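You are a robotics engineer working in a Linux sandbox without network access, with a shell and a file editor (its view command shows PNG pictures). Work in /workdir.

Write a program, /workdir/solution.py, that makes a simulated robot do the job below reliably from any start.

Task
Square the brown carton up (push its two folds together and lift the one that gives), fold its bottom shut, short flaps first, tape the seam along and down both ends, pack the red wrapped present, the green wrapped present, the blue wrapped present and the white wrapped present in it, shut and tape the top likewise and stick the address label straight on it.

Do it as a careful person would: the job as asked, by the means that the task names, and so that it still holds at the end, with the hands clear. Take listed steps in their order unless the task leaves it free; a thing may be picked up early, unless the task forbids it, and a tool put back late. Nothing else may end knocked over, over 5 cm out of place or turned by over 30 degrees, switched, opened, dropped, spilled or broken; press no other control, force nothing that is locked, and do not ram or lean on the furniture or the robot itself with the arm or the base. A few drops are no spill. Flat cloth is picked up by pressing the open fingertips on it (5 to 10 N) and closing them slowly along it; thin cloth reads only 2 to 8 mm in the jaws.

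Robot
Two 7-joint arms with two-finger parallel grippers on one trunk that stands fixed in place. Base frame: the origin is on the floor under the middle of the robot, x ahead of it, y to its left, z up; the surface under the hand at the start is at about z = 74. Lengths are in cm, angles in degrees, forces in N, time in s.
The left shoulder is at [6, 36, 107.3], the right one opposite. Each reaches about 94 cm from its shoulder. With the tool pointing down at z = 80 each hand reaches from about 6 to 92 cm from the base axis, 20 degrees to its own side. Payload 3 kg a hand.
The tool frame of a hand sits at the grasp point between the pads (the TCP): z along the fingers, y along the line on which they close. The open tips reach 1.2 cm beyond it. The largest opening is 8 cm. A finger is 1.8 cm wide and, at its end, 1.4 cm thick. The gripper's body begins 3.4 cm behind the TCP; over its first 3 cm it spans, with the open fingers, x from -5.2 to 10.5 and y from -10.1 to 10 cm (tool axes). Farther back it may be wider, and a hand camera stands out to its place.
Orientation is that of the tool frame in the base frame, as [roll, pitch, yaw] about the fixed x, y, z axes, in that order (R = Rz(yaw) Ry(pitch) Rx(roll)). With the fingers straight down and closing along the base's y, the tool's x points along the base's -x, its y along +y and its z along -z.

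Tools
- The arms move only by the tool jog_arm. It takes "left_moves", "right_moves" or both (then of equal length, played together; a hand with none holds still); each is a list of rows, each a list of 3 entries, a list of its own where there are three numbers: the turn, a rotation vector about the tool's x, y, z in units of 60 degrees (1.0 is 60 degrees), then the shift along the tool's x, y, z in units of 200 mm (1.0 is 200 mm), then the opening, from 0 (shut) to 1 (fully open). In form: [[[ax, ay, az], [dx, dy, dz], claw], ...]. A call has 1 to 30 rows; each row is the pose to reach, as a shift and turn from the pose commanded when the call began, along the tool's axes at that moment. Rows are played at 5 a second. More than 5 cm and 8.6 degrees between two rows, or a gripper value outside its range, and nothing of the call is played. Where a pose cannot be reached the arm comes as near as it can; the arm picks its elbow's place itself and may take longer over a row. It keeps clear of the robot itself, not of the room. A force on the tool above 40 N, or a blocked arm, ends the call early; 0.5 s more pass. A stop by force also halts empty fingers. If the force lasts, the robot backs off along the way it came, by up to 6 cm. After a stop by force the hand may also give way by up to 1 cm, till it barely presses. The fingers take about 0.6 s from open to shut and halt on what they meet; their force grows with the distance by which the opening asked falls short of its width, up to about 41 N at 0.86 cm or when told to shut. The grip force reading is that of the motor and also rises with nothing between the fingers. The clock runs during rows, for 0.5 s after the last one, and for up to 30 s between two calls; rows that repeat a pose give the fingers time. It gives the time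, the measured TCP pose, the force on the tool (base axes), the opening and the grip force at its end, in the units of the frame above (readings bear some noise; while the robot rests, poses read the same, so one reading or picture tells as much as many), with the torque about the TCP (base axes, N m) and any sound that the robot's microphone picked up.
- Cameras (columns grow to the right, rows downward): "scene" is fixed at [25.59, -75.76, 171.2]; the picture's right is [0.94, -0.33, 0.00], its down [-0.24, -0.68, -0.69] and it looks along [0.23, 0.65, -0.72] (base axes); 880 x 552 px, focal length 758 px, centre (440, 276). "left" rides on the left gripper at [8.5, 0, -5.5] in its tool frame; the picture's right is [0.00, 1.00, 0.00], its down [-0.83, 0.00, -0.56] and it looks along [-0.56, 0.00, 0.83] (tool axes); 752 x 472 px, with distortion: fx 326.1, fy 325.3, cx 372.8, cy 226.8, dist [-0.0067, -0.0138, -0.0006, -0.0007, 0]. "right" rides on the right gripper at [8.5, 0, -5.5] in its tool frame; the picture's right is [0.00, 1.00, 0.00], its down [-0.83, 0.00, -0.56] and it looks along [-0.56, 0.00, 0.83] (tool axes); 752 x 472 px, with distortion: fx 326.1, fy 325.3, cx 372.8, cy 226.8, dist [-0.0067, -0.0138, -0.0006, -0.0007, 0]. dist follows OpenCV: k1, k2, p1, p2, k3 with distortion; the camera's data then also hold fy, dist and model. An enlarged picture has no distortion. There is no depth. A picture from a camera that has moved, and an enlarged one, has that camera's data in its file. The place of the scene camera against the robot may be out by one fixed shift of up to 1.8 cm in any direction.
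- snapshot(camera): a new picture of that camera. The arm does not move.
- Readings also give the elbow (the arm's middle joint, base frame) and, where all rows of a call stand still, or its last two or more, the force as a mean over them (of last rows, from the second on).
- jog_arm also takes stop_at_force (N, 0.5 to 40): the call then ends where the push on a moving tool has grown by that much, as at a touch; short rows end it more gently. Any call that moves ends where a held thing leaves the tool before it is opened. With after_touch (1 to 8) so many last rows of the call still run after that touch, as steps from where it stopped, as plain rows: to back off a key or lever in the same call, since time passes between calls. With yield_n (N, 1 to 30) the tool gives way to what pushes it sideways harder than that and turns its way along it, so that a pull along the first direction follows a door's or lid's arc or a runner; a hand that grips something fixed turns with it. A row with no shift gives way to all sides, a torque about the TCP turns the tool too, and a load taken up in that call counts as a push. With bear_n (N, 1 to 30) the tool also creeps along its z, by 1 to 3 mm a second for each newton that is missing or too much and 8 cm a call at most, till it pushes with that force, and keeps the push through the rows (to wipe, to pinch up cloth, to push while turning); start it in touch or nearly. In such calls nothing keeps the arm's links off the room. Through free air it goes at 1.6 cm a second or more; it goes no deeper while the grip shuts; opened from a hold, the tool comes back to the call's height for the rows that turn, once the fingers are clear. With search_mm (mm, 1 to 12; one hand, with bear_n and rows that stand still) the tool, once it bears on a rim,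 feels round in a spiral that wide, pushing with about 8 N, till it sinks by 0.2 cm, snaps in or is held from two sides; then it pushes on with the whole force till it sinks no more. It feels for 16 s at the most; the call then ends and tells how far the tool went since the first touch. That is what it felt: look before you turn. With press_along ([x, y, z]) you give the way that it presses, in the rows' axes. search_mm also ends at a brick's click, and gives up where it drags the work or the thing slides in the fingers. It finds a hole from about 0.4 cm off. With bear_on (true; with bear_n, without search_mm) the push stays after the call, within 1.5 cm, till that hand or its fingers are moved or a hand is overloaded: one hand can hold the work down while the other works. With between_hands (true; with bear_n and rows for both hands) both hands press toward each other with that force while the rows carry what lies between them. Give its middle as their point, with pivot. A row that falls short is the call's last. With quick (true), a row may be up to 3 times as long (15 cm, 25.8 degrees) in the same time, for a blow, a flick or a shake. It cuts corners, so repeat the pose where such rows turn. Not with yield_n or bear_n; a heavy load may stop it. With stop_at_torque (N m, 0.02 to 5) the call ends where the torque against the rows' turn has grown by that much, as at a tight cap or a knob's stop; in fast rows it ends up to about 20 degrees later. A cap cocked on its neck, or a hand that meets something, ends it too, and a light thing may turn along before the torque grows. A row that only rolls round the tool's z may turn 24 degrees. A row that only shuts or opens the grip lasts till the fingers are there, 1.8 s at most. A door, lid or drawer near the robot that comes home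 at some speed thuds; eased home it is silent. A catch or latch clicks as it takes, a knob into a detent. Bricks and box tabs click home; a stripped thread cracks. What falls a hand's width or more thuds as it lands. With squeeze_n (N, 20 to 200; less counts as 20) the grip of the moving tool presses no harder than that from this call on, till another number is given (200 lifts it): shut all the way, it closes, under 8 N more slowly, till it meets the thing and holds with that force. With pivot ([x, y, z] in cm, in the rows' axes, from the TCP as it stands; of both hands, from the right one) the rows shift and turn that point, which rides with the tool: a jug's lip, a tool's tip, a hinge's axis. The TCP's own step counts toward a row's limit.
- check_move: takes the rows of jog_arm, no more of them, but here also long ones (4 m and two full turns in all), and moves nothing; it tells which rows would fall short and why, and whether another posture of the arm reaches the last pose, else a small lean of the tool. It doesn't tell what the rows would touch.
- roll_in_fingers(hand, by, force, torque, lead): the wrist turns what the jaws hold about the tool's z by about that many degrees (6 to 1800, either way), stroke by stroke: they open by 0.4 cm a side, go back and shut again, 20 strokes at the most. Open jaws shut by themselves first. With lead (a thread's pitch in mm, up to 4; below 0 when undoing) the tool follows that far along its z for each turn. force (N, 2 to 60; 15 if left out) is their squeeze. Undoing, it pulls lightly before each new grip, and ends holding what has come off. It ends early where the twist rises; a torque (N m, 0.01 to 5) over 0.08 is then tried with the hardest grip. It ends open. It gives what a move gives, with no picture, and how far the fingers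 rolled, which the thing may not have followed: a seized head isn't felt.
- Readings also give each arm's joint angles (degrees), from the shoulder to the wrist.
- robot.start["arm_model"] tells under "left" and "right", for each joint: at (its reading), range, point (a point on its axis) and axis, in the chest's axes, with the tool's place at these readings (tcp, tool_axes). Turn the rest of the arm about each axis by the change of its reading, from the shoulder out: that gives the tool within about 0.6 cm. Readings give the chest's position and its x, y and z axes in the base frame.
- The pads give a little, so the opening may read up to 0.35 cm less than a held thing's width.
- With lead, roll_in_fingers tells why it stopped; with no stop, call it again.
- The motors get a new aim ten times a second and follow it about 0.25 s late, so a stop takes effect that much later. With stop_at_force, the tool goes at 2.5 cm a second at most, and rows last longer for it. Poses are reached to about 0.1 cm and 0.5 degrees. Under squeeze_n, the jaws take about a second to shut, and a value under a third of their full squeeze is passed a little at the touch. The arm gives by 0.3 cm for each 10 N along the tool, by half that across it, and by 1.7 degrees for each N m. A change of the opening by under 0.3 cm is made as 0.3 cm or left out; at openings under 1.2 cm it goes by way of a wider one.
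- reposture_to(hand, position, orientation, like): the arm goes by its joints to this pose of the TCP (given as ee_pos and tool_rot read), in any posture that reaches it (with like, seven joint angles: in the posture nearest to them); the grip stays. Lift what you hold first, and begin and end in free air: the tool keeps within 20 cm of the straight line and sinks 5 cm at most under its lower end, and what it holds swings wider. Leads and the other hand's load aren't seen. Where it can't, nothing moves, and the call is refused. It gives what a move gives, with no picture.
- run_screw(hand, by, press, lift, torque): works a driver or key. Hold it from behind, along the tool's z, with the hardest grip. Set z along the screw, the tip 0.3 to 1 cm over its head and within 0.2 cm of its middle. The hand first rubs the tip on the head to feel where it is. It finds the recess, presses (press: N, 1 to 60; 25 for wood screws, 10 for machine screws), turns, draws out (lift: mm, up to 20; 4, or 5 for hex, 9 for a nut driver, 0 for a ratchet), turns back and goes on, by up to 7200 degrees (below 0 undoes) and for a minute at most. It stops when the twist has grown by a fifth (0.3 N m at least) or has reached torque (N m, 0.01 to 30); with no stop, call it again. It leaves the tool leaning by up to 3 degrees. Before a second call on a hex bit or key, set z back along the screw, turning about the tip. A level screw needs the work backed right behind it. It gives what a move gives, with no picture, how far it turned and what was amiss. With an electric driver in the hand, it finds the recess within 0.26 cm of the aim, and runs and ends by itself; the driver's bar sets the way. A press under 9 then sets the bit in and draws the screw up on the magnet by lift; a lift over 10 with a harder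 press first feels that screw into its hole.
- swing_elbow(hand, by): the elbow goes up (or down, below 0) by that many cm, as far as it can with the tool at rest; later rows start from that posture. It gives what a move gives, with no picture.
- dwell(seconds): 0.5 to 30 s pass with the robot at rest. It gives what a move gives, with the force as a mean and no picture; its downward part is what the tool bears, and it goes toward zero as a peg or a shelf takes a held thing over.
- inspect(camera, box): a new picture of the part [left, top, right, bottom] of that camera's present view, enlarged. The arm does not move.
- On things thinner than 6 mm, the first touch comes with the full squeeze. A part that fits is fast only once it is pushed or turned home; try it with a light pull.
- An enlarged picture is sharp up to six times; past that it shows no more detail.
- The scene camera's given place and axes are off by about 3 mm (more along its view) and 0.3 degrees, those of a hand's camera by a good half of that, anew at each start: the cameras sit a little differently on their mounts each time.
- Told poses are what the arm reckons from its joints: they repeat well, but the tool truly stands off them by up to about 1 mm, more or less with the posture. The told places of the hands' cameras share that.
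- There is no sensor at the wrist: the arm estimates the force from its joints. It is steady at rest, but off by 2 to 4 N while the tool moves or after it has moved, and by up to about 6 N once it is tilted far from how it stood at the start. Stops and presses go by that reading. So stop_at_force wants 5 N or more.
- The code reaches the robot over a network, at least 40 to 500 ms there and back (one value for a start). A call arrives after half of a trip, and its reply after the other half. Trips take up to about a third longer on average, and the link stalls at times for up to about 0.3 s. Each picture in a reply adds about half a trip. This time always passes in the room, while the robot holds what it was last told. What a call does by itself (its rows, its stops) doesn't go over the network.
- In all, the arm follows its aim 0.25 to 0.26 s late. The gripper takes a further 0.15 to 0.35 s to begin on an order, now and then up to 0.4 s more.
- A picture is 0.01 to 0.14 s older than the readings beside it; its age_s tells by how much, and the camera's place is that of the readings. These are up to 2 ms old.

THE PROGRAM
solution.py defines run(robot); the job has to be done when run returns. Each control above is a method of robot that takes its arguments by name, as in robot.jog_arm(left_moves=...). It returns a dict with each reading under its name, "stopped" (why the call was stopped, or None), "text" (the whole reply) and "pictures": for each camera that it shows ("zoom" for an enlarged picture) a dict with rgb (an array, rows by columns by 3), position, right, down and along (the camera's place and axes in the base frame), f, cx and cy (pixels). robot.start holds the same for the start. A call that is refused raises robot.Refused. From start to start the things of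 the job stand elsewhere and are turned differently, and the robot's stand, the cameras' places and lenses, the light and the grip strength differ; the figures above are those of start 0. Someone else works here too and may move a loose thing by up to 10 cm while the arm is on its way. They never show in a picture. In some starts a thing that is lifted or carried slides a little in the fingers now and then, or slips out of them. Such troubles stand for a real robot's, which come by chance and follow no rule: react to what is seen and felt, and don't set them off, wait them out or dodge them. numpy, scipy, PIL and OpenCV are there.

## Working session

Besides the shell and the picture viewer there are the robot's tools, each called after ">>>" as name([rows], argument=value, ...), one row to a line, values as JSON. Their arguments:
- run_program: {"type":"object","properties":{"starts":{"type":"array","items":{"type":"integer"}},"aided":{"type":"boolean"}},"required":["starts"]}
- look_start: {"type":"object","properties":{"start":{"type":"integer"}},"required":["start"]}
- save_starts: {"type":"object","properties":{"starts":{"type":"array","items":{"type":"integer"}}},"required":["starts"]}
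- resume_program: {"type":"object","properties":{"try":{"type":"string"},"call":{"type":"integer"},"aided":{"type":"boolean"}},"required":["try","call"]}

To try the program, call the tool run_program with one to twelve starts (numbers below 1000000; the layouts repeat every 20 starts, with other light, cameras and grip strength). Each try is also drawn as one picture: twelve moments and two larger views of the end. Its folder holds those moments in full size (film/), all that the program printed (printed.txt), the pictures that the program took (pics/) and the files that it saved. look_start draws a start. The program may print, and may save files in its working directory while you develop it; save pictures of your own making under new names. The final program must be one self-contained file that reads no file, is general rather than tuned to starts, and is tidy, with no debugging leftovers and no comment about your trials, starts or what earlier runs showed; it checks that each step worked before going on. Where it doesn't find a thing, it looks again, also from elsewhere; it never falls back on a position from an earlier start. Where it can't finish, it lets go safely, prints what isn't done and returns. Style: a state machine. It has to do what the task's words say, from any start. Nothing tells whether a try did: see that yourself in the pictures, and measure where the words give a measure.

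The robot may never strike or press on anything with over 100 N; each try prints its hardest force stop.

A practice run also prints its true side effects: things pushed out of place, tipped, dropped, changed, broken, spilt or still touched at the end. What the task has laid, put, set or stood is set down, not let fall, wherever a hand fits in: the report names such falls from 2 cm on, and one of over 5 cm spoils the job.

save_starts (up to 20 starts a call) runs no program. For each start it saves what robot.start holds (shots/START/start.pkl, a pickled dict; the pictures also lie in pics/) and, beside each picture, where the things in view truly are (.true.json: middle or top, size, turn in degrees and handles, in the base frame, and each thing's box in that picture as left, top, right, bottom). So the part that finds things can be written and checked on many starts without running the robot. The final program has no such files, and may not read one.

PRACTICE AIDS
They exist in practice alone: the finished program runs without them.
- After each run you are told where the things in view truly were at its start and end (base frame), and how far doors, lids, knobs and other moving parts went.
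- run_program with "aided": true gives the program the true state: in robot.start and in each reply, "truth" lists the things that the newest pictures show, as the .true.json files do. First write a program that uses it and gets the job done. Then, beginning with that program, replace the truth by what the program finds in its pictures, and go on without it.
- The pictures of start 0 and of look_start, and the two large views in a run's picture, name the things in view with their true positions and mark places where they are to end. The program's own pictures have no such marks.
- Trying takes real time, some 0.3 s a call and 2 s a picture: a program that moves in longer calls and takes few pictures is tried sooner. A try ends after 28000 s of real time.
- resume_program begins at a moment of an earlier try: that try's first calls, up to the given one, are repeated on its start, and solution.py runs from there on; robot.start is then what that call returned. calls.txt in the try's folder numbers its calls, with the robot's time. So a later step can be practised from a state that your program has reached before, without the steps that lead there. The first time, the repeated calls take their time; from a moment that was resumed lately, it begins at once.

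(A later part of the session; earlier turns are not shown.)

>>> run_program(starts=[161,162,164,165,166,168,169,172,173,176,177,179], aided=true)

```text
start 161: the program ran to its end; ended at 984 s after 501 calls; force stops 2, the hardest at 53 N; side effects: present blue was dropped, not set down; wrapped present was let fall 8 cm into its place; picture: runs/065_start161/film.png
truly, at the start (base frame, cm): brown carton middle [53.0, -2.3, 74.2], turned -99.0 degrees; wrapped present middle [45.2, 17.6, 76.5], turned 143.0 degrees; brown carton inside top [48.6, -1.6, 81.8], turned -99.0 degrees; wrapped present middle [37.6, 24.0, 76.7], turned 136.0 degrees; wrapped present middle [50.6, 24.0, 76.2], turned 138.0 degrees; wrapped present middle [43.0, 30.4, 76.4], turned 145.0 degrees; address label middle [64.3, 25.5, 81.5], turned -106.0 degrees; brown carton front bottom flap middle [44.3, -0.9, 74.2], turned to 0.0 degrees (shut 90.0, open 0.0); brown carton left wall middle [53.6, 1.1, 74.8], turned to 2.0 degrees (shut 90.0, open 0.0); brown carton left bottom flap middle [45.2, 2.5, 74.8], turned to 0.0 degrees (shut 90.0, open 0.0); brown carton back wall middle [50.6, -17.1, 75.1], turned to 178.0 degrees (shut 90.0, open 0.0); brown carton back bottom flap middle [41.9, -15.7, 75.1], turned to 0.0 degrees (shut 90.0, open 0.0); brown carton right wall middle [50.0, -20.6, 74.4], turned to 2.0 degrees (shut 90.0, open 0.0); brown carton right bottom flap middle [41.7, -19.2, 74.4], turned to -0.0 degrees (shut 90.0, open 0.0); brown carton front top flap middle [61.8, -3.8, 74.2], turned to 0.0 degrees (shut 90.0, open 0.0); brown carton left top flap middle [62.0, -0.2, 74.8], turned to 0.0 degrees (shut 90.0, open 0.0)
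truly, at the end (base frame, cm): brown carton middle [49.2, -14.5, 79.2], turned 4.0 degrees; address label middle [64.3, 25.5, 81.5], turned -106.0 degrees; brown carton left top flap middle [42.7, -22.5, 83.9], turned to 90.0 degrees (shut 90.0, open 0.0); brown carton front top flap middle [49.5, -18.4, 84.3], turned to 90.3 degrees (shut 90.0, open 0.0); brown carton back top flap middle [50.7, -26.0, 84.3], turned to 90.3 degrees (shut 90.0, open 0.0); brown carton left wall middle [38.9, -23.0, 79.2], turned to 87.4 degrees (shut 90.0, open 0.0); brown carton right top flap middle [57.5, -21.8, 83.9], turned to 90.0 degrees (shut 90.0, open 0.0); brown carton back wall middle [51.0, -29.8, 79.2], turned to 92.6 degrees (shut 90.0, open 0.0); brown carton right wall middle [61.3, -21.4, 79.2], turned to 87.4 degrees (shut 90.0, open 0.0); carton leaflet middle [82.0, -5.8, 87.3], turned -89.0 degrees
truly, parts that move: brown carton front bottom flap turns from 90 (shut) to 0 (open) degrees: 0 at the start, -3.5 to 90.3 on the way, 90 at the end; brown carton left wall turns from 90 (shut) to 0 (open) degrees: 2 at the start, 2 to 135 on the way, 87.4 at the end; brown carton left bottom flap turns from 90 (shut) to 0 (open) degrees: 0 at the start, 0 to 118.9 on the way, 89.7 at the end; brown carton back wall turns from 90 (shut) to 0 (open) degrees: 178 at the start, 45 to 178 on the way, 92.6 at the end; brown carton back bottom flap turns from 90 (shut) to 0 (open) degrees: 0 at the start, -19.9 to 90.3 on the way, 90 at the end; brown carton right wall turns from 90 (shut) to 0 (open) degrees: 2 at the start, 2 to 135 on the way, 87.4 at the end; brown carton right bottom flap turns from 90 (shut) to 0 (open) degrees: -0 at the start, -0 to 119.7 on the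 way, 89.7 at the end; brown carton front top flap turns from 90 (shut) to 0 (open) degrees: 0 at the start, -125.9 to 90.4 on the way, 90.3 at the end
pack: stopped in row 7 (left hand): the held thing left the tool
pack: stopped in row 13 (left hand): the held thing left the tool
tape: stopped in row 13 (right hand): the held thing left the tool
fetch_gun: stopped in row 6 (right hand): the force on the tool passed its limit at 43 N (the readings are from after the stop)
fetch_gun: the tape gun had to be moved
tape: stopped in row 2 (right hand): the force on the tool passed its limit at 53 N (the readings are from after the stop)
fetch_gun: the tape gun was not found
fetch_gun: the tape gun was not found
fetch_gun: the tape gun was not found
fetch_gun: the tape gun was not found
fetch_gun: the tape gun was not found
fetch_gun: the tape gun was not found
take_gun: the tape gun is lost
take_gun: the tape gun is lost
take_gun: the tape gun is lost

start 162: the program ran to its end; ended at 1215 s after 505 calls; force stops 0; side effects: present red was dropped, not set down; wrapped present was let fall 20 cm into its place; wrapped present was let fall 3 cm into its place; picture: runs/065_start162/film.png
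truly, at the start (base frame, cm): brown carton middle [52.7, -1.7, 74.2], turned -85.0 degrees; wrapped present middle [42.3, 19.1, 76.5], turned 93.0 degrees; brown carton inside top [48.3, -2.1, 81.8], turned -85.0 degrees; wrapped present middle [42.3, 29.1, 76.7], turned 86.0 degrees; wrapped present middle [50.7, 19.1, 76.2], turned 88.0 degrees; wrapped present middle [50.7, 29.1, 76.4], turned 95.0 degrees; address label middle [73.4, 28.8, 81.5], turned -113.0 degrees; present board middle [46.5, 24.1, 74.4], turned 90.0 degrees; brown carton back wall middle [54.1, -16.7, 75.1], turned to 178.0 degrees (shut 90.0, open 0.0); label feeder middle [75.8, 27.8, 77.7], turned -113.0 degrees; brown carton back top flap middle [62.9, -15.9, 75.1], turned to 0.0 degrees (shut 90.0, open 0.0); brown carton right wall middle [54.4, -20.2, 74.4], turned to 2.0 degrees (shut 90.0, open 0.0); brown carton back bottom flap middle [45.2, -17.4, 75.1], turned to 0.0 degrees (shut 90.0, open 0.0); brown carton right top flap middle [62.8, -19.4, 74.4], turned to -0.0 degrees (shut 90.0, open 0.0); brown carton right bottom flap middle [45.9, -20.9, 74.4], turned to -0.0 degrees (shut 90.0, open 0.0); brown carton left wall middle [52.4, 1.8, 74.8], turned to 2.0 degrees (shut 90.0, open 0.0)
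truly, at the end (base frame, cm): brown carton middle [56.7, 5.5, 79.2], turned 0.0 degrees; address label middle [56.4, 1.2, 84.5], turned -90.0 degrees; brown carton left top flap middle [49.6, -2.0, 83.9], turned to 89.9 degrees (shut 90.0, open 0.0); brown carton back top flap middle [57.3, -6.0, 84.3], turned to 90.2 degrees (shut 90.0, open 0.0); brown carton front top flap middle [56.6, 1.7, 84.3], turned to 90.2 degrees (shut 90.0, open 0.0); brown carton left wall middle [45.8, -2.1, 79.2], turned to 87.4 degrees (shut 90.0, open 0.0); brown carton right top flap middle [64.3, -2.3, 83.9], turned to 89.9 degrees (shut 90.0, open 0.0); brown carton back wall middle [57.3, -9.8, 79.2], turned to 92.6 degrees (shut 90.0, open 0.0); present board middle [46.5, 24.1, 74.4], turned 90.0 degrees
truly, parts that move: brown carton back wall turns from 90 (shut) to 0 (open) degrees: 178 at the start, 45.3 to 178 on the way, 92.6 at the end; brown carton back top flap turns from 90 (shut) to 0 (open) degrees: 0 at the start, -125.5 to 90.3 on the way, 90.2 at the end; brown carton right wall turns from 90 (shut) to 0 (open) degrees: 2 at the start, 2 to 134.7 on the way, 87.4 at the end; brown carton back bottom flap turns from 90 (shut) to 0 (open) degrees: 0 at the start, -13.5 to 90.3 on the way, 90 at the end; brown carton right top flap turns from 90 (shut) to 0 (open) degrees: -0 at the start, -1.8 to 105.9 on the way, 89.9 at the end; brown carton right bottom flap turns from 90 (shut) to 0 (open) degrees: -0 at the start, -0 to 118.6 on the way, 89.7 at the end; brown carton left wall turns from 90 (shut) to 0 (open) degrees: 2 at the start, 2 to 134.7 on the way, 87.4 at the end; brown carton left top flap turns from 90 (shut) to 0 (open) degrees: 0 at the start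, -0.8 to 100.3 on the way, 89.9 at the end
pack: stopped in row 12 (left hand): the held thing left the tool
pack: the green present does not go in
pack: the blue present lay too close to the carton
pack: the blue present lay too close to the carton
pack: the blue present lay too close to the carton
pack: stopped in row 8 (left hand): the held thing left the tool
pack: the blue present does not go in
tape: stopped in row 10 (right hand): the held thing left the tool
fetch_gun: the tape gun had to be moved
fetch_gun: stopped in row 21 (right hand): the held thing left the tool
fetch_gun: the tape gun had to be moved
All done.

start 164: the program ran to its end; ended at 771 s after 359 calls; force stops 0; side effects: none; picture: runs/065_start164/film.png
truly, at the start (base frame, cm): brown carton middle [57.1, -10.6, 74.2], turned -75.0 degrees; wrapped present middle [45.0, 24.7, 76.5], turned -9.0 degrees; brown carton inside top [52.8, -11.8, 81.8], turned -75.0 degrees; wrapped present middle [54.8, 22.6, 76.7], turned -16.0 degrees; wrapped present middle [43.3, 16.5, 76.2], turned -14.0 degrees; wrapped present middle [53.1, 14.4, 76.4], turned -7.0 degrees; address label middle [73.9, 22.5, 81.5], turned -91.0 degrees; present board middle [49.0, 19.5, 74.4], turned -12.0 degrees; brown carton left wall middle [56.2, -7.2, 74.8], turned to 2.0 degrees (shut 90.0, open 0.0); brown carton back wall middle [61.0, -25.1, 75.1], turned to 178.0 degrees (shut 90.0, open 0.0); brown carton front bottom flap middle [48.5, -12.9, 74.2], turned to 0.0 degrees (shut 90.0, open 0.0); brown carton left bottom flap middle [48.0, -9.4, 74.8], turned to 0.0 degrees (shut 90.0, open 0.0); brown carton back bottom flap middle [52.4, -27.4, 75.1], turned to 0.0 degrees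 (shut 90.0, open 0.0); brown carton front top flap middle [65.7, -8.4, 74.2], turned to 0.0 degrees (shut 90.0, open 0.0); brown carton left top flap middle [64.4, -5.1, 74.8], turned to 0.0 degrees (shut 90.0, open 0.0); brown carton back top flap middle [69.5, -22.8, 75.1], turned to 0.0 degrees (shut 90.0, open 0.0)
truly, at the end (base frame, cm): brown carton middle [58.2, -16.0, 79.2], turned 7.0 degrees; wrapped present middle [60.5, -27.2, 76.1], turned -83.0 degrees; brown carton inside top [59.2, -23.6, 74.8], turned 7.0 degrees; wrapped present middle [59.5, -20.2, 76.3], turned -83.0 degrees; wrapped present middle [60.5, -27.3, 79.2], turned -83.0 degrees; wrapped present middle [53.0, 2.3, 75.6], turned -29.0 degrees; address label middle [73.9, 22.5, 81.5], turned -91.0 degrees; brown carton front top flap middle [57.8, -12.5, 86.0], turned to -64.1 degrees (shut 90.0, open 0.0); brown carton left top flap middle [48.4, -25.0, 87.7], turned to -0.8 degrees (shut 90.0, open 0.0); present board middle [49.0, 19.6, 74.4], turned -12.0 degrees; brown carton right top flap middle [70.7, -22.1, 87.7], turned to -1.4 degrees (shut 90.0, open 0.0); brown carton front bottom flap middle [58.7, -19.7, 74.2], turned to 90.2 degrees (shut 90.0, open 0.0); brown carton back top flap middle [61.3, -34.5, 86.0], turned to -63.4 degrees (shut 90.0, open 0.0); brown carton left wall middle [48.4, -25.0, 79.2], turned to 87.4 degrees (shut 90.0, open 0.0); brown carton right wall middle [70.6, -22.1, 79.2], turned to 87.4 degrees (shut 90.0, open 0.0); brown carton left bottom flap middle [52.2, -24.3, 74.6], turned to 89.9 degrees (shut 90.0, open 0.0)
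truly, parts that move: brown carton left wall turns from 90 (shut) to 0 (open) degrees: 2 at the start, 2 to 134.8 on the way, 87.4 at the end; brown carton back wall turns from 90 (shut) to 0 (open) degrees: 178 at the start, 45.2 to 178 on the way, 92.6 at the end; brown carton front bottom flap turns from 90 (shut) to 0 (open) degrees: 0 at the start, -4.2 to 90.3 on the way, 90.2 at the end; brown carton left bottom flap turns from 90 (shut) to 0 (open) degrees: 0 at the start, 0 to 119.5 on the way, 89.9 at the end; brown carton back bottom flap turns from 90 (shut) to 0 (open) degrees: 0 at the start, -17.3 to 90.3 on the way, 90 at the end; brown carton front top flap turns from 90 (shut) to 0 (open) degrees: 0 at the start, -126 to 1.5 on the way, -64.1 at the end; brown carton left top flap turns from 90 (shut) to 0 (open) degrees: 0 at the start, -0.8 to 0 on the way, -0.8 at the end; brown carton back top flap turns from 90 (shut) to 0 (open) degrees: 0 at the start, -125 to 2.1 on the way, -63.4 at the end
pack: stopped in row 13 (left hand): the held thing left the tool
pack: stopped in row 11 (left hand): the held thing left the tool
pack: the white present lay too close to the carton
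pack: the white present lay too close to the carton
pack: left hand out of reach, approached as far as the arm can
pack: stopped in row 7 (left hand): the held thing left the tool
pack: left hand out of reach, approached as far as the arm can
pack: left hand out of reach, approached as far as the arm can
pack: left hand out of reach, approached as far as the arm can
Not done: pack the white present, fold the top, tape the top, stick the label on

start 165: the program ran to its end; ended at 871 s after 422 calls; force stops 0; side effects: present white was dropped, not set down; wrapped present was let fall 7 cm into its place; picture: runs/065_start165/film.png
truly, at the start (base frame, cm): brown carton middle [52.6, -7.0, 74.2], turned -71.0 degrees; wrapped present middle [53.8, 29.3, 76.5], turned -63.0 degrees; brown carton inside top [48.4, -8.5, 81.8], turned -71.0 degrees; wrapped present middle [57.9, 20.2, 76.7], turned -70.0 degrees; wrapped present middle [46.1, 25.9, 76.2], turned -68.0 degrees; wrapped present middle [50.2, 16.7, 76.4], turned -61.0 degrees; address label middle [71.0, 25.5, 81.5], turned -76.0 degrees; brown carton back top flap middle [65.9, -18.2, 75.1], turned to 0.0 degrees (shut 90.0, open 0.0); brown carton right top flap middle [66.7, -21.7, 74.4], turned to -0.0 degrees (shut 90.0, open 0.0); brown carton back wall middle [57.5, -21.2, 75.1], turned to 178.0 degrees (shut 90.0, open 0.0); brown carton front top flap middle [61.0, -4.1, 74.2], turned to 0.0 degrees (shut 90.0, open 0.0); brown carton left top flap middle [59.5, -0.9, 74.8], turned to 0.0 degrees (shut 90.0, open 0.0); brown carton right wall middle [58.7, -24.5, 74.4], turned to 2.0 degrees (shut 90.0, open 0.0); brown carton left wall middle [51.5, -3.7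, 74.8], turned to 2.0 degrees (shut 90.0, open 0.0); carton leaflet middle [88.4, -8.4, 87.3], turned -98.0 degrees; present board middle [52.0, 23.0, 74.4], turned -66.0 degrees
truly, at the end (base frame, cm): brown carton middle [46.9, -13.2, 79.2], turned 27.0 degrees; address label middle [48.6, -16.7, 84.5], turned -63.0 degrees; brown carton front top flap middle [48.6, -16.6, 84.3], turned to 90.3 degrees (shut 90.0, open 0.0); brown carton left top flap middle [44.0, -23.1, 83.9], turned to 90.0 degrees (shut 90.0, open 0.0); brown carton right top flap middle [57.3, -16.7, 83.9], turned to 90.0 degrees (shut 90.0, open 0.0); brown carton back top flap middle [52.6, -23.2, 84.3], turned to 90.1 degrees (shut 90.0, open 0.0); brown carton left wall middle [40.6, -25.0, 79.2], turned to 87.4 degrees (shut 90.0, open 0.0); brown carton right wall middle [60.6, -14.9, 79.2], turned to 87.4 degrees (shut 90.0, open 0.0); present board middle [52.0, 23.0, 74.4], turned -66.0 degrees; brown carton back wall middle [54.4, -26.6, 79.2], turned to 92.6 degrees (shut 90.0, open 0.0)
truly, parts that move: brown carton back top flap turns from 90 (shut) to 0 (open) degrees: 0 at the start, -124.6 to 90.3 on the way, 90.1 at the end; brown carton right top flap turns from 90 (shut) to 0 (open) degrees: -0 at the start, -1.6 to 119.8 on the way, 90 at the end; brown carton back wall turns from 90 (shut) to 0 (open) degrees: 178 at the start, 45 to 178 on the way, 92.6 at the end; brown carton front top flap turns from 90 (shut) to 0 (open) degrees: 0 at the start, -125.9 to 90.3 on the way, 90.3 at the end; brown carton left top flap turns from 90 (shut) to 0 (open) degrees: 0 at the start, -0.5 to 119.6 on the way, 90 at the end; brown carton right wall turns from 90 (shut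) to 0 (open) degrees: 2 at the start, 2 to 135 on the way, 87.4 at the end; brown carton left wall turns from 90 (shut) to 0 (open) degrees: 2 at the start, 2 to 135 on the way, 87.4 at the end; brown carton back bottom flap turns from 90 (shut) to 0 (open) degrees: 0 at the start, -18.8 to 90.3 on the way, 90 at the end
pack: stopped in row 13 (left hand): the held thing left the tool
pack: stopped in row 3 (left hand): the held thing left the tool
tape: stopped in row 7 (right hand): the held thing left the tool
fetch_gun: the tape gun had to be moved
All done.

start 166: the program ran to its end; ended at 1170 s after 510 calls; force stops 0; side effects: present blue was dropped, not set down; wrapped present was let fall 17 cm into its place; wrapped present was let fall 5 cm into its place; picture: runs/065_start166/film.png
truly, at the start (base frame, cm): brown carton middle [47.6, -9.4, 74.2], turned -63.0 degrees; wrapped present middle [37.7, 16.4, 76.5], turned 97.0 degrees; brown carton inside top [43.7, -11.5, 81.8], turned -63.0 degrees; wrapped present middle [37.0, 26.4, 76.7], turned 90.0 degrees; wrapped present middle [46.1, 17.1, 76.2], turned 92.0 degrees; wrapped present middle [45.3, 27.0, 76.4], turned 99.0 degrees; address label middle [65.1, 25.2, 81.5], turned -78.0 degrees; brown carton back top flap middle [62.4, -18.6, 75.1], turned to 0.0 degrees (shut 90.0, open 0.0); brown carton back wall middle [54.5, -22.7, 75.1], turned to 178.0 degrees (shut 90.0, open 0.0); brown carton back bottom flap middle [46.7, -26.8, 75.1], turned to 0.0 degrees (shut 90.0, open 0.0); present board middle [41.5, 21.7, 74.4], turned 94.0 degrees; brown carton right bottom flap middle [48.6, -29.7, 74.4], turned to -0.0 degrees (shut 90.0, open 0.0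); label feeder middle [67.7, 25.8, 77.7], turned -78.0 degrees; brown carton front top flap middle [55.5, -5.3, 74.2], turned to 0.0 degrees (shut 90.0, open 0.0); red tape gun middle [57.2, -46.2, 76.9], turned 25.0 degrees; brown carton left top flap middle [53.5, -2.4, 74.8], turned to 0.0 degrees (shut 90.0, open 0.0)
truly, at the end (base frame, cm): brown carton middle [41.8, -19.2, 79.2], turned 29.0 degrees; address label middle [44.1, -23.0, 84.5], turned -61.0 degrees; brown carton front top flap middle [43.7, -22.5, 84.3], turned to 90.3 degrees (shut 90.0, open 0.0); brown carton right top flap middle [52.3, -22.3, 83.9], turned to 90.0 degrees (shut 90.0, open 0.0); brown carton back top flap middle [48.0, -29.0, 84.3], turned to 90.2 degrees (shut 90.0, open 0.0); brown carton left top flap middle [39.3, -29.2, 83.9], turned to 90.0 degrees (shut 90.0, open 0.0); present board middle [41.5, 21.7, 74.4], turned 94.0 degrees; brown carton right wall middle [55.6, -20.3, 79.2], turned to 87.4 degrees (shut 90.0, open 0.0)
truly, parts that move: brown carton back top flap turns from 90 (shut) to 0 (open) degrees: 0 at the start, -124.9 to 90.3 on the way, 90.2 at the end; brown carton back wall turns from 90 (shut) to 0 (open) degrees: 178 at the start, 45.7 to 178 on the way, 92.6 at the end; brown carton back bottom flap turns from 90 (shut) to 0 (open) degrees: 0 at the start, -13.3 to 90.3 on the way, 90 at the end; brown carton right bottom flap turns from 90 (shut) to 0 (open) degrees: -0 at the start, -0 to 119.2 on the way, 89.7 at the end; brown carton front top flap turns from 90 (shut) to 0 (open) degrees: 0 at the start, -126.3 to 90.3 on the way, 90.3 at the end; brown carton left top flap turns from 90 (shut) to 0 (open) degrees: 0 at the start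, -0.2 to 119.3 on the way, 90 at the end; brown carton left wall turns from 90 (shut) to 0 (open) degrees: 2 at the start, 2 to 134.3 on the way, 87.4 at the end; brown carton front bottom flap turns from 90 (shut) to 0 (open) degrees: 0 at the start, -3.9 to 90.3 on the way, 90 at the end
fold_long_flaps: the left long flap did not follow
turn_over: a hand met something beside the carton
turn_over: a hand met something beside the carton
pack: stopped in row 15 (left hand): the held thing left the tool
pack: stopped in row 11 (left hand): the held thing left the tool
tape: stopped in row 7 (right hand): the held thing left the tool
fetch_gun: the tape gun had to be moved
fetch_gun: the tape gun had to be moved
fetch_gun: the tape gun had to be moved
fetch_gun: the tape gun had to be moved
All done.

start 168: the program ran to its end; ended at 933 s after 462 calls; force stops 0; side effects: present green was dropped, not set down; present white was dropped, not set down; wrapped present was let fall 11 cm into its place; wrapped present was let fall 15 cm into its place; picture: runs/065_start168/film.png
truly, at the start (base frame, cm): brown carton middle [51.9, -9.2, 74.2], turned -114.0 degrees; wrapped present middle [37.4, 21.9, 76.5], turned 6.0 degrees; brown carton inside top [47.9, -7.4, 81.8], turned -114.0 degrees; wrapped present middle [47.4, 22.4, 76.7], turned -1.0 degrees; wrapped present middle [37.8, 13.5, 76.2], turned 1.0 degrees; wrapped present middle [47.8, 14.0, 76.4], turned 8.0 degrees; address label middle [65.8, 24.2, 81.5], turned -72.0 degrees; brown carton back top flap middle [53.9, -26.5, 75.1], turned to 0.0 degrees (shut 90.0, open 0.0); brown carton right top flap middle [52.1, -29.6, 74.4], turned to -0.0 degrees (shut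 90.0, open 0.0); carton leaflet middle [82.5, -14.8, 87.3], turned -77.0 degrees; brown carton front top flap middle [60.0, -12.9, 74.2], turned to 0.0 degrees (shut 90.0, open 0.0); brown carton left top flap middle [61.1, -9.5, 74.8], turned to 0.0 degrees (shut 90.0, open 0.0); brown carton back wall middle [45.8, -22.9, 75.1], turned to 178.0 degrees (shut 90.0, open 0.0); present board middle [42.6, 18.0, 74.4], turned 3.0 degrees; brown carton right wall middle [44.3, -26.1, 74.4], turned to 2.0 degrees (shut 90.0, open 0.0); red tape gun middle [47.6, -45.4, 76.9], turned 9.0 degrees
truly, at the end (base frame, cm): brown carton middle [50.4, -15.4, 79.2], turned 11.0 degrees; address label middle [51.0, -19.8, 84.5], turned -79.0 degrees; brown carton front top flap middle [51.1, -19.2, 84.3], turned to 90.3 degrees (shut 90.0, open 0.0); brown carton left top flap middle [44.9, -24.1, 83.9], turned to 90.0 degrees (shut 90.0, open 0.0); brown carton back top flap middle [53.2, -26.6, 84.3], turned to 90.1 degrees (shut 90.0, open 0.0); brown carton right top flap middle [59.4, -21.7, 83.9], turned to 90.0 degrees (shut 90.0, open 0.0); brown carton left wall middle [41.2, -25.0, 79.2], turned to 87.4 degrees (shut 90.0, open 0.0); present board middle [42.6, 18.0, 74.4], turned 3.0 degrees
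truly, parts that move: brown carton back top flap turns from 90 (shut) to 0 (open) degrees: 0 at the start, -125.5 to 90.3 on the way, 90.1 at the end; brown carton right top flap turns from 90 (shut) to 0 (open) degrees: -0 at the start, -0 to 104.4 on the way, 90 at the end; brown carton front top flap turns from 90 (shut) to 0 (open) degrees: 0 at the start, -126.1 to 90.3 on the way, 90.3 at the end; brown carton left top flap turns from 90 (shut) to 0 (open) degrees: 0 at the start, -0.5 to 100.8 on the way, 90 at the end; brown carton back wall turns from 90 (shut) to 0 (open) degrees: 178 at the start, 46.2 to 178 on the way, 92.6 at the end; brown carton right wall turns from 90 (shut) to 0 (open) degrees: 2 at the start, 2 to 133.8 on the way, 87.4 at the end; brown carton back bottom flap turns from 90 (shut) to 0 (open) degrees: 0 at the start, -19.7 to 90.3 on the way, 90 at the end; brown carton left wall turns from 90 (shut) to 0 (open) degrees: 2 at the start, 2 to 133.8 on the way, 87.4 at the end
pack: stopped in row 4 (left hand): the held thing left the tool
pack: stopped in row 3 (left hand): the held thing left the tool
pack: stopped in row 10 (left hand): the held thing left the tool
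pack: stopped in row 4 (left hand): the held thing left the tool
take_out: stopped in row 4 (left hand): the held thing left the tool
tape: stopped in row 11 (right hand): the held thing left the tool
All done.

start 169: the program ran to its end; ended at 969 s after 479 calls; force stops 0; side effects: present red was dropped, not set down; present blue was dropped, not set down; wrapped present was let fall 9 cm into its place; wrapped present was let fall 8 cm into its place; picture: runs/065_start169/film.png
truly, at the start (base frame, cm): brown carton middle [63.3, -9.0, 74.2], turned -108.0 degrees; wrapped present middle [48.6, 24.2, 76.5], turned -6.0 degrees; brown carton inside top [59.0, -7.6, 81.8], turned -108.0 degrees; wrapped present middle [58.5, 22.7, 76.7], turned -13.0 degrees; wrapped present middle [47.3, 15.8, 76.2], turned -11.0 degrees; wrapped present middle [57.2, 14.4, 76.4], turned -4.0 degrees; address label middle [77.8, 20.1, 81.5], turned -79.0 degrees; brown carton back wall middle [58.5, -23.3, 75.1], turned to 178.0 degrees (shut 90.0, open 0.0); brown carton left wall middle [64.4, -5.7, 74.8], turned to 2.0 degrees (shut 90.0, open 0.0); brown carton front top flap middle [71.7, -11.8, 74.2], turned to 0.0 degrees (shut 90.0, open 0.0); brown carton back top flap middle [67.0, -26.1, 75.1], turned to 0.0 degrees (shut 90.0, open 0.0); brown carton front bottom flap middle [54.8, -6.2, 74.2], turned to 0.0 degrees (shut 90.0, open 0.0); brown carton left top flap middle [72.4, -8.4, 74.8], turned to 0.0 degrees (shut 90.0, open 0.0); brown carton back bottom flap middle [50.1, -20.5, 75.1], turned to 0.0 degrees (shut 90.0, open 0.0); brown carton left bottom flap middle [56.3, -3.0, 74.8], turned to 0.0 degrees (shut 90.0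, open 0.0); brown carton right wall middle [57.4, -26.6, 74.4], turned to 2.0 degrees (shut 90.0, open 0.0)
truly, at the end (base frame, cm): brown carton middle [54.0, -15.4, 79.2], turned -2.0 degrees; address label middle [53.9, -19.3, 84.5], turned -93.0 degrees; brown carton front top flap middle [53.8, -19.2, 84.3], turned to 90.2 degrees (shut 90.0, open 0.0); brown carton left top flap middle [46.7, -22.7, 83.9], turned to 89.9 degrees (shut 90.0, open 0.0); brown carton back top flap middle [54.2, -26.9, 84.3], turned to 90.1 degrees (shut 90.0, open 0.0); brown carton left wall middle [42.9, -22.7, 79.2], turned to 87.4 degrees (shut 90.0, open 0.0); brown carton right top flap middle [61.4, -23.5, 83.9], turned to 89.9 degrees (shut 90.0, open 0.0); present board middle [52.9, 19.3, 74.4], turned -9.0 degrees
truly, parts that move: brown carton back wall turns from 90 (shut) to 0 (open) degrees: 178 at the start, 45.4 to 178 on the way, 92.6 at the end; brown carton left wall turns from 90 (shut) to 0 (open) degrees: 2 at the start, 2 to 134.6 on the way, 87.4 at the end; brown carton front top flap turns from 90 (shut) to 0 (open) degrees: 0 at the start, -126.3 to 90.3 on the way, 90.2 at the end; brown carton back top flap turns from 90 (shut) to 0 (open) degrees: 0 at the start, -125.4 to 90.3 on the way, 90.1 at the end; brown carton front bottom flap turns from 90 (shut) to 0 (open) degrees: 0 at the start, -5.3 to 90.3 on the way, 90 at the end; brown carton left top flap turns from 90 (shut) to 0 (open) degrees: 0 at the start, -0.6 to 119 on the way, 89.9 at the end; brown carton back bottom flap turns from 90 (shut) to 0 (open) degrees: 0 at the start, -17.5 to 90.3 on the way, 90 at the end; brown carton left bottom flap turns from 90 (shut) to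 0 (open) degrees: 0 at the start, 0 to 99.9 on the way, 89.7 at the end
pack: stopped in row 2 (left hand): the held thing left the tool
pack: stopped in row 7 (left hand): the held thing left the tool
pack: stopped in row 5 (left hand): the held thing left the tool
take_out: stopped in row 9 (left hand): the held thing left the tool
take_gun: stopped in row 6 (right hand): the held thing left the tool
tape: stopped in row 9 (right hand): the held thing left the tool
All done.

start 172: the program ran to its end; ended at 1241 s after 549 calls; force stops 1, the hardest at 40 N; side effects: present red was dropped, not set down; wrapped present was let fall 10 cm into its place; picture: runs/065_start172/film.png
truly, at the start (base frame, cm): brown carton middle [59.6, -0.8, 74.2], turned -111.0 degrees; wrapped present middle [58.5, 28.6, 76.5], turned -162.0 degrees; brown carton inside top [55.4, 0.8, 81.8], turned -111.0 degrees; wrapped present middle [48.9, 26.0, 76.7], turned -169.0 degrees; wrapped present middle [56.3, 36.7, 76.2], turned -167.0 degrees; wrapped present middle [46.7, 34.1, 76.4], turned -160.0 degrees; address label middle [70.4, 19.5, 81.5], turned -90.0 degrees; brown carton back bottom flap middle [46.0, -11.6, 75.1], turned to 0.0 degrees (shut 90.0, open 0.0); brown carton front bottom flap middle [51.3, 2.4, 74.2], turned to 0.0 degrees (shut 90.0, open 0.0); brown carton left bottom flap middle [52.9, 5.5, 74.8], turned to 0.0 degrees (shut 90.0, open 0.0); brown carton back wall middle [54.3, -14.8, 75.1], turned to 178.0 degrees (shut 90.0, open 0.0); brown carton right bottom flap middle [45.1, -15.1, 74.4], turned to -0.0 degrees (shut 90.0, open 0.0); brown carton left wall middle [60.8, 2.5, 74.8], turned to 2.0 degrees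 (shut 90.0, open 0.0); brown carton back top flap middle [62.6, -17.9, 75.1], turned to 0.0 degrees (shut 90.0, open 0.0); brown carton front top flap middle [67.9, -3.9, 74.2], turned to 0.0 degrees (shut 90.0, open 0.0); brown carton left top flap middle [68.8, -0.5, 74.8], turned to 0.0 degrees (shut 90.0, open 0.0)
truly, at the end (base frame, cm): brown carton middle [54.2, 10.2, 79.2], turned 3.0 degrees; address label middle [70.4, 19.5, 81.5], turned -90.0 degrees; red tape gun middle [57.1, -46.0, 76.9], turned 13.0 degrees; present board middle [52.6, 31.4, 74.4], turned -165.0 degrees; brown carton front top flap middle [54.4, 6.4, 84.3], turned to 90.3 degrees (shut 90.0, open 0.0); brown carton left top flap middle [47.6, 2.3, 83.9], turned to 89.9 degrees (shut 90.0, open 0.0)
truly, parts that move: brown carton back bottom flap turns from 90 (shut) to 0 (open) degrees: 0 at the start, -15.7 to 90.3 on the way, 90 at the end; brown carton front bottom flap turns from 90 (shut) to 0 (open) degrees: 0 at the start, -0.4 to 90.3 on the way, 90 at the end; brown carton left bottom flap turns from 90 (shut) to 0 (open) degrees: 0 at the start, 0 to 122.2 on the way, 89.7 at the end; brown carton back wall turns from 90 (shut) to 0 (open) degrees: 178 at the start, 45 to 178 on the way, 92.6 at the end; brown carton right bottom flap turns from 90 (shut) to 0 (open) degrees: -0 at the start, -0 to 119.1 on the way, 89.7 at the end; brown carton left wall turns from 90 (shut) to 0 (open) degrees: 2 at the start, 2 to 135 on the way, 87.4 at the end; brown carton back top flap turns from 90 (shut) to 0 (open) degrees: 0 at the start, -124.5 to 90.3 on the way, 90.1 at the end; brown carton front top flap turns from 90 (shut) to 0 (open) degrees: 0 at the start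, -125.8 to 90.3 on the way, 90.3 at the end
pack: stopped in row 0 (left hand): the held thing left the tool
take_out: stopped in row 14 (left hand): the held thing left the tool
pack: the red present lay too close to the carton
pack: the red present lay too close to the carton
pack: the red present lay too close to the carton
pack: the red present lay too close to the carton
pack: stopped in row 15 (left hand): the held thing left the tool
pack: the white present lay too close to the carton
tape: stopped in row 5 (right hand): the held thing left the tool
fetch_gun: the tape gun had to be moved
fetch_gun: the tape gun had to be moved
fetch_gun: the hand met the tape gun too early
fetch_gun: stopped in row 3 (right hand): the force on the tool passed its limit at 40 N (the readings are from after the stop)
fetch_gun: the tape gun had to be moved
fetch_gun: the tape gun had to be moved

start 173: the program ran to its end; ended at 877 s after 423 calls; force stops 0; side effects: none; picture: runs/065_start173/film.png
truly, at the start (base frame, cm): brown carton middle [47.8, 4.8, 74.2], turned -63.0 degrees; wrapped present middle [45.5, 41.4, 76.5], turned -40.0 degrees; brown carton inside top [43.8, 2.8, 81.8], turned -63.0 degrees; wrapped present middle [52.8, 34.6, 76.7], turned -47.0 degrees; wrapped present middle [39.8, 35.3, 76.2], turned -45.0 degrees; wrapped present middle [47.1, 28.4, 76.4], turned -38.0 degrees; address label middle [67.4, 27.0, 81.5], turned -106.0 degrees; present board middle [46.3, 34.9, 74.4], turned -43.0 degrees; brown carton back top flap middle [62.5, -4.6, 75.1], turned to 0.0 degrees (shut 90.0, open 0.0); brown carton back wall middle [54.5, -8.6, 75.1], turned to 178.0 degrees (shut 90.0, open 0.0); brown carton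 front top flap middle [55.7, 8.8, 74.2], turned to 0.0 degrees (shut 90.0, open 0.0); brown carton left top flap middle [53.8, 11.8, 74.8], turned to 0.0 degrees (shut 90.0, open 0.0); brown carton left wall middle [46.2, 7.9, 74.8], turned to 2.0 degrees (shut 90.0, open 0.0); brown carton right top flap middle [63.7, -7.9, 74.4], turned to -0.0 degrees (shut 90.0, open 0.0); brown carton right wall middle [56.1, -11.7, 74.4], turned to 2.0 degrees (shut 90.0, open 0.0); brown carton back bottom flap middle [46.6, -12.6, 75.1], turned to 0.0 degrees (shut 90.0, open 0.0)
truly, at the end (base frame, cm): brown carton middle [53.1, 14.0, 79.2], turned 2.0 degrees; address label middle [53.2, 10.0, 84.5], turned -87.0 degrees; brown carton left top flap middle [46.3, 6.2, 83.9], turned to 90.0 degrees (shut 90.0, open 0.0); brown carton back top flap middle [54.1, 2.5, 84.3], turned to 90.2 degrees (shut 90.0, open 0.0); brown carton front top flap middle [53.3, 10.1, 84.3], turned to 90.3 degrees (shut 90.0, open 0.0); brown carton left wall middle [42.5, 6.0, 79.2], turned to 87.4 degrees (shut 90.0, open 0.0); brown carton right top flap middle [61.1, 6.4, 83.9], turned to 90.0 degrees (shut 90.0, open 0.0); brown carton back wall middle [54.2, -1.4, 79.2], turned to 92.6 degrees (shut 90.0, open 0.0); present board middle [46.3, 34.9, 74.4], turned -43.0 degrees; brown carton back bottom flap middle [54.1, 2.4, 74.2], turned to 90.0 degrees (shut 90.0, open 0.0); brown carton right wall middle [64.9, 6.6, 79.2], turned to 87.4 degrees (shut 90.0, open 0.0)
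truly, parts that move: brown carton back top flap turns from 90 (shut) to 0 (open) degrees: 0 at the start, -124.4 to 90.3 on the way, 90.2 at the end; brown carton back wall turns from 90 (shut) to 0 (open) degrees: 178 at the start, 45.1 to 178 on the way, 92.6 at the end; brown carton front top flap turns from 90 (shut) to 0 (open) degrees: 0 at the start, -124.5 to 90.3 on the way, 90.3 at the end; brown carton left top flap turns from 90 (shut) to 0 (open) degrees: 0 at the start, -0.5 to 117.9 on the way, 90 at the end; brown carton left wall turns from 90 (shut) to 0 (open) degrees: 2 at the start, 2 to 134.9 on the way, 87.4 at the end; brown carton right top flap turns from 90 (shut) to 0 (open) degrees: -0 at the start, -0 to 117.2 on the way, 90 at the end; brown carton right wall turns from 90 (shut) to 0 (open) degrees: 2 at the start, 2 to 134.9 on the way, 87.4 at the end; brown carton back bottom flap turns from 90 (shut) to 0 (open) degrees: 0 at the start, -16.8 to 90.3 on the way, 90 at the end
pack: stopped in row 12 (left hand): the held thing left the tool
pack: stopped in row 9 (left hand): the held thing left the tool
fold_long_flaps: the left long flap did not follow
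tape: stopped in row 4 (right hand): the held thing left the tool
All done.

start 176: the program ran to its end; ended at 1167 s after 490 calls; force stops 0; side effects: none; picture: runs/065_start176/film.png
truly, at the start (base frame, cm): brown carton middle [54.8, -0.2, 74.2], turned -108.0 degrees; wrapped present middle [52.2, 27.2, 76.5], turned -132.0 degrees; brown carton inside top [50.6, 1.1, 81.8], turned -108.0 degrees; wrapped present middle [45.0, 20.1, 76.7], turned -139.0 degrees; wrapped present middle [46.3, 33.1, 76.2], turned -137.0 degrees; wrapped present middle [39.1, 26.1, 76.4], turned -130.0 degrees; address label middle [65.6, 25.5, 81.5], turned -95.0 degrees; brown carton back bottom flap middle [41.8, -11.8, 75.1], turned to 0.0 degrees (shut 90.0, open 0.0); present board middle [45.6, 26.6, 74.4], turned -135.0 degrees; brown carton right bottom flap middle [41.1, -15.3, 74.4], turned to -0.0 degrees (shut 90.0, open 0.0); brown carton front bottom flap middle [46.4, 2.5, 74.2], turned to 0.0 degrees (shut 90.0, open 0.0); brown carton back wall middle [50.3, -14.5, 75.1], turned to 178.0 degrees (shut 90.0, open 0.0); brown carton left bottom flap middle [47.8, 5.7, 74.8], turned to 0.0 degrees (shut 90.0, open 0.0); brown carton right wall middle [49.2, -17.9, 74.4], turned to 2.0 degrees (shut 90.0, open 0.0); label feeder middle [68.2, 25.2, 77.7], turned -95.0 degrees; brown carton left wall middle [55.9, 3.1, 74.8], turned to 2.0 degrees (shut 90.0, open 0.0)
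truly, at the end (base frame, cm): brown carton middle [42.7, -19.2, 79.2], turned 28.0 degrees; address label middle [44.9, -23.0, 84.5], turned -61.0 degrees; brown carton front top flap middle [44.5, -22.5, 84.3], turned to 90.2 degrees (shut 90.0, open 0.0); brown carton right top flap middle [53.1, -22.4, 83.9], turned to 89.9 degrees (shut 90.0, open 0.0); brown carton left top flap middle [40.0, -29.1, 83.9], turned to 89.9 degrees (shut 90.0, open 0.0); brown carton back top flap middle [48.7, -29.0, 84.3], turned to 90.2 degrees (shut 90.0, open 0.0); present board middle [45.6, 26.6, 74.4], turned -135.0 degrees; brown carton right wall middle [56.4, -20.5, 79.2], turned to 87.4 degrees (shut 90.0, open 0.0)
truly, parts that move: brown carton back bottom flap turns from 90 (shut) to 0 (open) degrees: 0 at the start, -11.6 to 90.3 on the way, 90 at the end; brown carton right bottom flap turns from 90 (shut) to 0 (open) degrees: -0 at the start, -0 to 120.5 on the way, 89.7 at the end; brown carton front bottom flap turns from 90 (shut) to 0 (open) degrees: 0 at the start, -4.1 to 90.3 on the way, 90 at the end; brown carton back wall turns from 90 (shut) to 0 (open) degrees: 178 at the start, 45.2 to 178 on the way, 92.6 at the end; brown carton left bottom flap turns from 90 (shut) to 0 (open) degrees: 0 at the start, 0 to 119.5 on the way, 89.7 at the end; brown carton right wall turns from 90 (shut) to 0 (open) degrees: 2 at the start, 2 to 134.8 on the way, 87.4 at the end; brown carton left wall turns from 90 (shut) to 0 (open) degrees: 2 at the start, 2 to 134.8 on the way, 87.4 at the end; brown carton right top flap turns from 90 (shut) to 0 (open) degrees: -0 at the start, -1.6 to 117.9 on the way, 89.9 at the end
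pack: stopped in row 12 (left hand): the held thing left the tool
pack: the green present lay too close to the carton
pack: the green present lay too close to the carton
pack: the green present lay too close to the carton
pack: the green present lay too close to the carton
pack: the green present lay too close to the carton
pack: the green present lay too close to the carton
pack: stopped in row 15 (left hand): the held thing left the tool
tape: stopped in row 7 (right hand): the held thing left the tool
letting go: left hand out of reach, approached as far as the arm can
All done.

start 177: the program ran to its end; ended at 922 s after 451 calls; force stops 1, the hardest at 40 N; side effects: none; picture: runs/065_start177/film.png
truly, at the start (base frame, cm): brown carton middle [45.2, -5.4, 74.2], turned -79.0 degrees; wrapped present middle [30.7, 26.0, 76.5], turned 63.0 degrees; brown carton inside top [40.8, -6.2, 81.8], turned -79.0 degrees; wrapped present middle [35.6, 34.7, 76.7], turned 56.0 degrees; wrapped present middle [38.0, 21.9, 76.2], turned 58.0 degrees; wrapped present middle [42.9, 30.6, 76.4], turned 65.0 degrees; address label middle [59.6, 28.8, 81.5], turned -80.0 degrees; label feeder middle [62.1, 29.2, 77.7], turned -80.0 degrees; present board middle [36.8, 28.3, 74.4], turned 60.0 degrees; brown carton left wall middle [44.5, -1.9, 74.8], turned to 2.0 degrees (shut 90.0, open 0.0); brown carton left bottom flap middle [36.2, -3.5, 74.8], turned to 0.0 degrees (shut 90.0, open 0.0); brown carton front bottom flap middle [36.5, -7.1, 74.2], turned to 0.0 degrees (shut 90.0, open 0.0); brown carton left top flap middle [52.9, -0.3, 74.8], turned to 0.0 degrees (shut 90.0, open 0.0); brown carton front top flap middle [53.9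, -3.7, 74.2], turned to 0.0 degrees (shut 90.0, open 0.0); brown carton back wall middle [48.1, -20.1, 75.1], turned to 178.0 degrees (shut 90.0, open 0.0); brown carton back bottom flap middle [39.3, -21.8, 75.1], turned to 0.0 degrees (shut 90.0, open 0.0)
truly, at the end (base frame, cm): brown carton middle [45.0, -7.8, 79.2], turned 21.0 degrees; address label middle [46.5, -11.5, 84.5], turned -69.0 degrees; brown carton front top flap middle [46.4, -11.4, 84.3], turned to 90.2 degrees (shut 90.0, open 0.0); brown carton left top flap middle [41.1, -17.4, 83.9], turned to 89.9 degrees (shut 90.0, open 0.0); brown carton right top flap middle [55.0, -12.3, 83.9], turned to 89.9 degrees (shut 90.0, open 0.0); brown carton back top flap middle [49.8, -18.3, 84.3], turned to 90.2 degrees (shut 90.0, open 0.0); brown carton left wall middle [37.6, -18.9, 79.2], turned to 87.4 degrees (shut 90.0, open 0.0); brown carton right wall middle [58.5, -10.8, 79.2], turned to 87.4 degrees (shut 90.0, open 0.0); brown carton back wall middle [51.1, -21.9, 79.2], turned to 92.6 degrees (shut 90.0, open 0.0); present board middle [36.8, 28.3, 74.4], turned 60.0 degrees; label feeder middle [62.1, 29.2, 77.7], turned -80.0 degrees
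truly, parts that move: brown carton left wall turns from 90 (shut) to 0 (open) degrees: 2 at the start, 2 to 134.1 on the way, 87.4 at the end; brown carton left bottom flap turns from 90 (shut) to 0 (open) degrees: 0 at the start, 0 to 119 on the way, 89.7 at the end; brown carton front bottom flap turns from 90 (shut) to 0 (open) degrees: 0 at the start, -2.8 to 90.3 on the way, 90 at the end; brown carton left top flap turns from 90 (shut) to 0 (open) degrees: 0 at the start, -0.2 to 119 on the way, 89.9 at the end; brown carton front top flap turns from 90 (shut) to 0 (open) degrees: 0 at the start, -125.5 to 90.3 on the way, 90.2 at the end; brown carton back wall turns from 90 (shut) to 0 (open) degrees: 178 at the start, 45.9 to 178 on the way, 92.6 at the end; brown carton back bottom flap turns from 90 (shut) to 0 (open) degrees: 0 at the start, -12.3 to 90.3 on the way, 90 at the end; brown carton right wall turns from 90 (shut) to 0 (open) degrees: 2 at the start, 2 to 134.1 on the way, 87.4 at the end
pack: stopped in row 14 (left hand): the held thing left the tool
pack: the red present lay too close to the carton
pack: stopped in row 15 (left hand): the held thing left the tool
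tape: stopped in row 14 (right hand): the held thing left the tool
fetch_gun: stopped in row 20 (right hand): the force on the tool passed its limit at 40 N (the readings are from after the stop)
fetch_gun: the tape gun had to be moved
All done.

start 179: the program ran to its end; ended at 947 s after 449 calls; force stops 1, the hardest at 40 N; side effects: none; picture: runs/065_start179/film.png
truly, at the start (base frame, cm): brown carton middle [54.8, -0.8, 74.2], turned -91.0 degrees; wrapped present middle [42.2, 24.0, 76.5], turned 131.0 degrees; brown carton inside top [50.3, -0.7, 81.8], turned -91.0 degrees; wrapped present middle [36.0, 31.9, 76.7], turned 124.0 degrees; wrapped present middle [48.8, 29.2, 76.2], turned 126.0 degrees; wrapped present middle [42.7, 37.1, 76.4], turned 133.0 degrees; address label middle [67.4, 21.2, 81.5], turned -101.0 degrees; present board middle [42.4, 30.5, 74.4], turned 128.0 degrees; carton leaflet middle [83.6, -9.9, 87.3], turned -99.0 degrees; brown carton back top flap middle [63.3, -16.0, 75.1], turned to 0.0 degrees (shut 90.0, open 0.0); brown carton right top flap middle [62.8, -19.5, 74.4], turned to -0.0 degrees (shut 90.0, open 0.0); brown carton back wall middle [54.4, -15.8, 75.1], turned to 178.0 degrees (shut 90.0, open 0.0); brown carton front top flap middle [63.6, -1.0, 74.2], turned to 0.0 degrees (shut 90.0, open 0.0); brown carton right wall middle [54.3, -19.3, 74.4], turned to 2.0 degrees (shut 90.0, open 0.0); brown carton left top flap middle [63.3, 2.5, 74.8], turned to 0.0 degrees (shut 90.0, open 0.0); label feeder middle [69.9, 20.7, 77.7], turned -101.0 degrees
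truly, at the end (base frame, cm): brown carton middle [49.0, 11.2, 79.2], turned 2.0 degrees; address label middle [48.9, 7.4, 84.5], turned -88.0 degrees; brown carton back top flap middle [50.0, -0.3, 84.3], turned to 90.2 degrees (shut 90.0, open 0.0); brown carton left top flap middle [42.2, 3.5, 83.9], turned to 90.0 degrees (shut 90.0, open 0.0); brown carton front top flap middle [49.1, 7.4, 84.3], turned to 90.3 degrees (shut 90.0, open 0.0); brown carton right top flap middle [56.9, 3.6, 83.9], turned to 90.0 degrees (shut 90.0, open 0.0); brown carton back wall middle [50.1, -4.1, 79.2], turned to 92.6 degrees (shut 90.0, open 0.0); brown carton left wall middle [38.3, 3.2, 79.2], turned to 87.4 degrees (shut 90.0, open 0.0); present board middle [42.4, 30.5, 74.4], turned 128.0 degrees; brown carton right wall middle [60.7, 3.9, 79.2], turned to 87.4 degrees (shut 90.0, open 0.0); brown carton back bottom flap middle [50.0, -0.3, 74.2], turned to 90.0 degrees (shut 90.0, open 0.0)
truly, parts that move: brown carton back top flap turns from 90 (shut) to 0 (open) degrees: 0 at the start, -125.4 to 90.3 on the way, 90.2 at the end; brown carton right top flap turns from 90 (shut) to 0 (open) degrees: -0 at the start, -0 to 106.5 on the way, 90 at the end; brown carton back wall turns from 90 (shut) to 0 (open) degrees: 178 at the start, 45 to 178 on the way, 92.6 at the end; brown carton front top flap turns from 90 (shut) to 0 (open) degrees: 0 at the start, -126.6 to 90.3 on the way, 90.3 at the end; brown carton right wall turns from 90 (shut) to 0 (open) degrees: 2 at the start, 2 to 135 on the way, 87.4 at the end; brown carton left top flap turns from 90 (shut) to 0 (open) degrees: 0 at the start, -0.6 to 100.8 on the way, 90 at the end; brown carton left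 wall turns from 90 (shut) to 0 (open) degrees: 2 at the start, 2 to 135 on the way, 87.4 at the end; brown carton right bottom flap turns from 90 (shut) to 0 (open) degrees: -0 at the start, -0 to 118.6 on the way, 89.7 at the end
turn_over: the carton was not turned over
pack: stopped in row 13 (left hand): the held thing left the tool
pack: the green present lay too close to the carton
pack: stopped in row 13 (left hand): the held thing left the tool
tape: stopped in row 3 (right hand): the held thing left the tool
fetch_gun: stopped in row 21 (right hand): the force on the tool passed its limit at 40 N (the readings are from after the stop)
fetch_gun: the tape gun had to be moved
fetch_gun: the tape gun had to be moved
All done.
```

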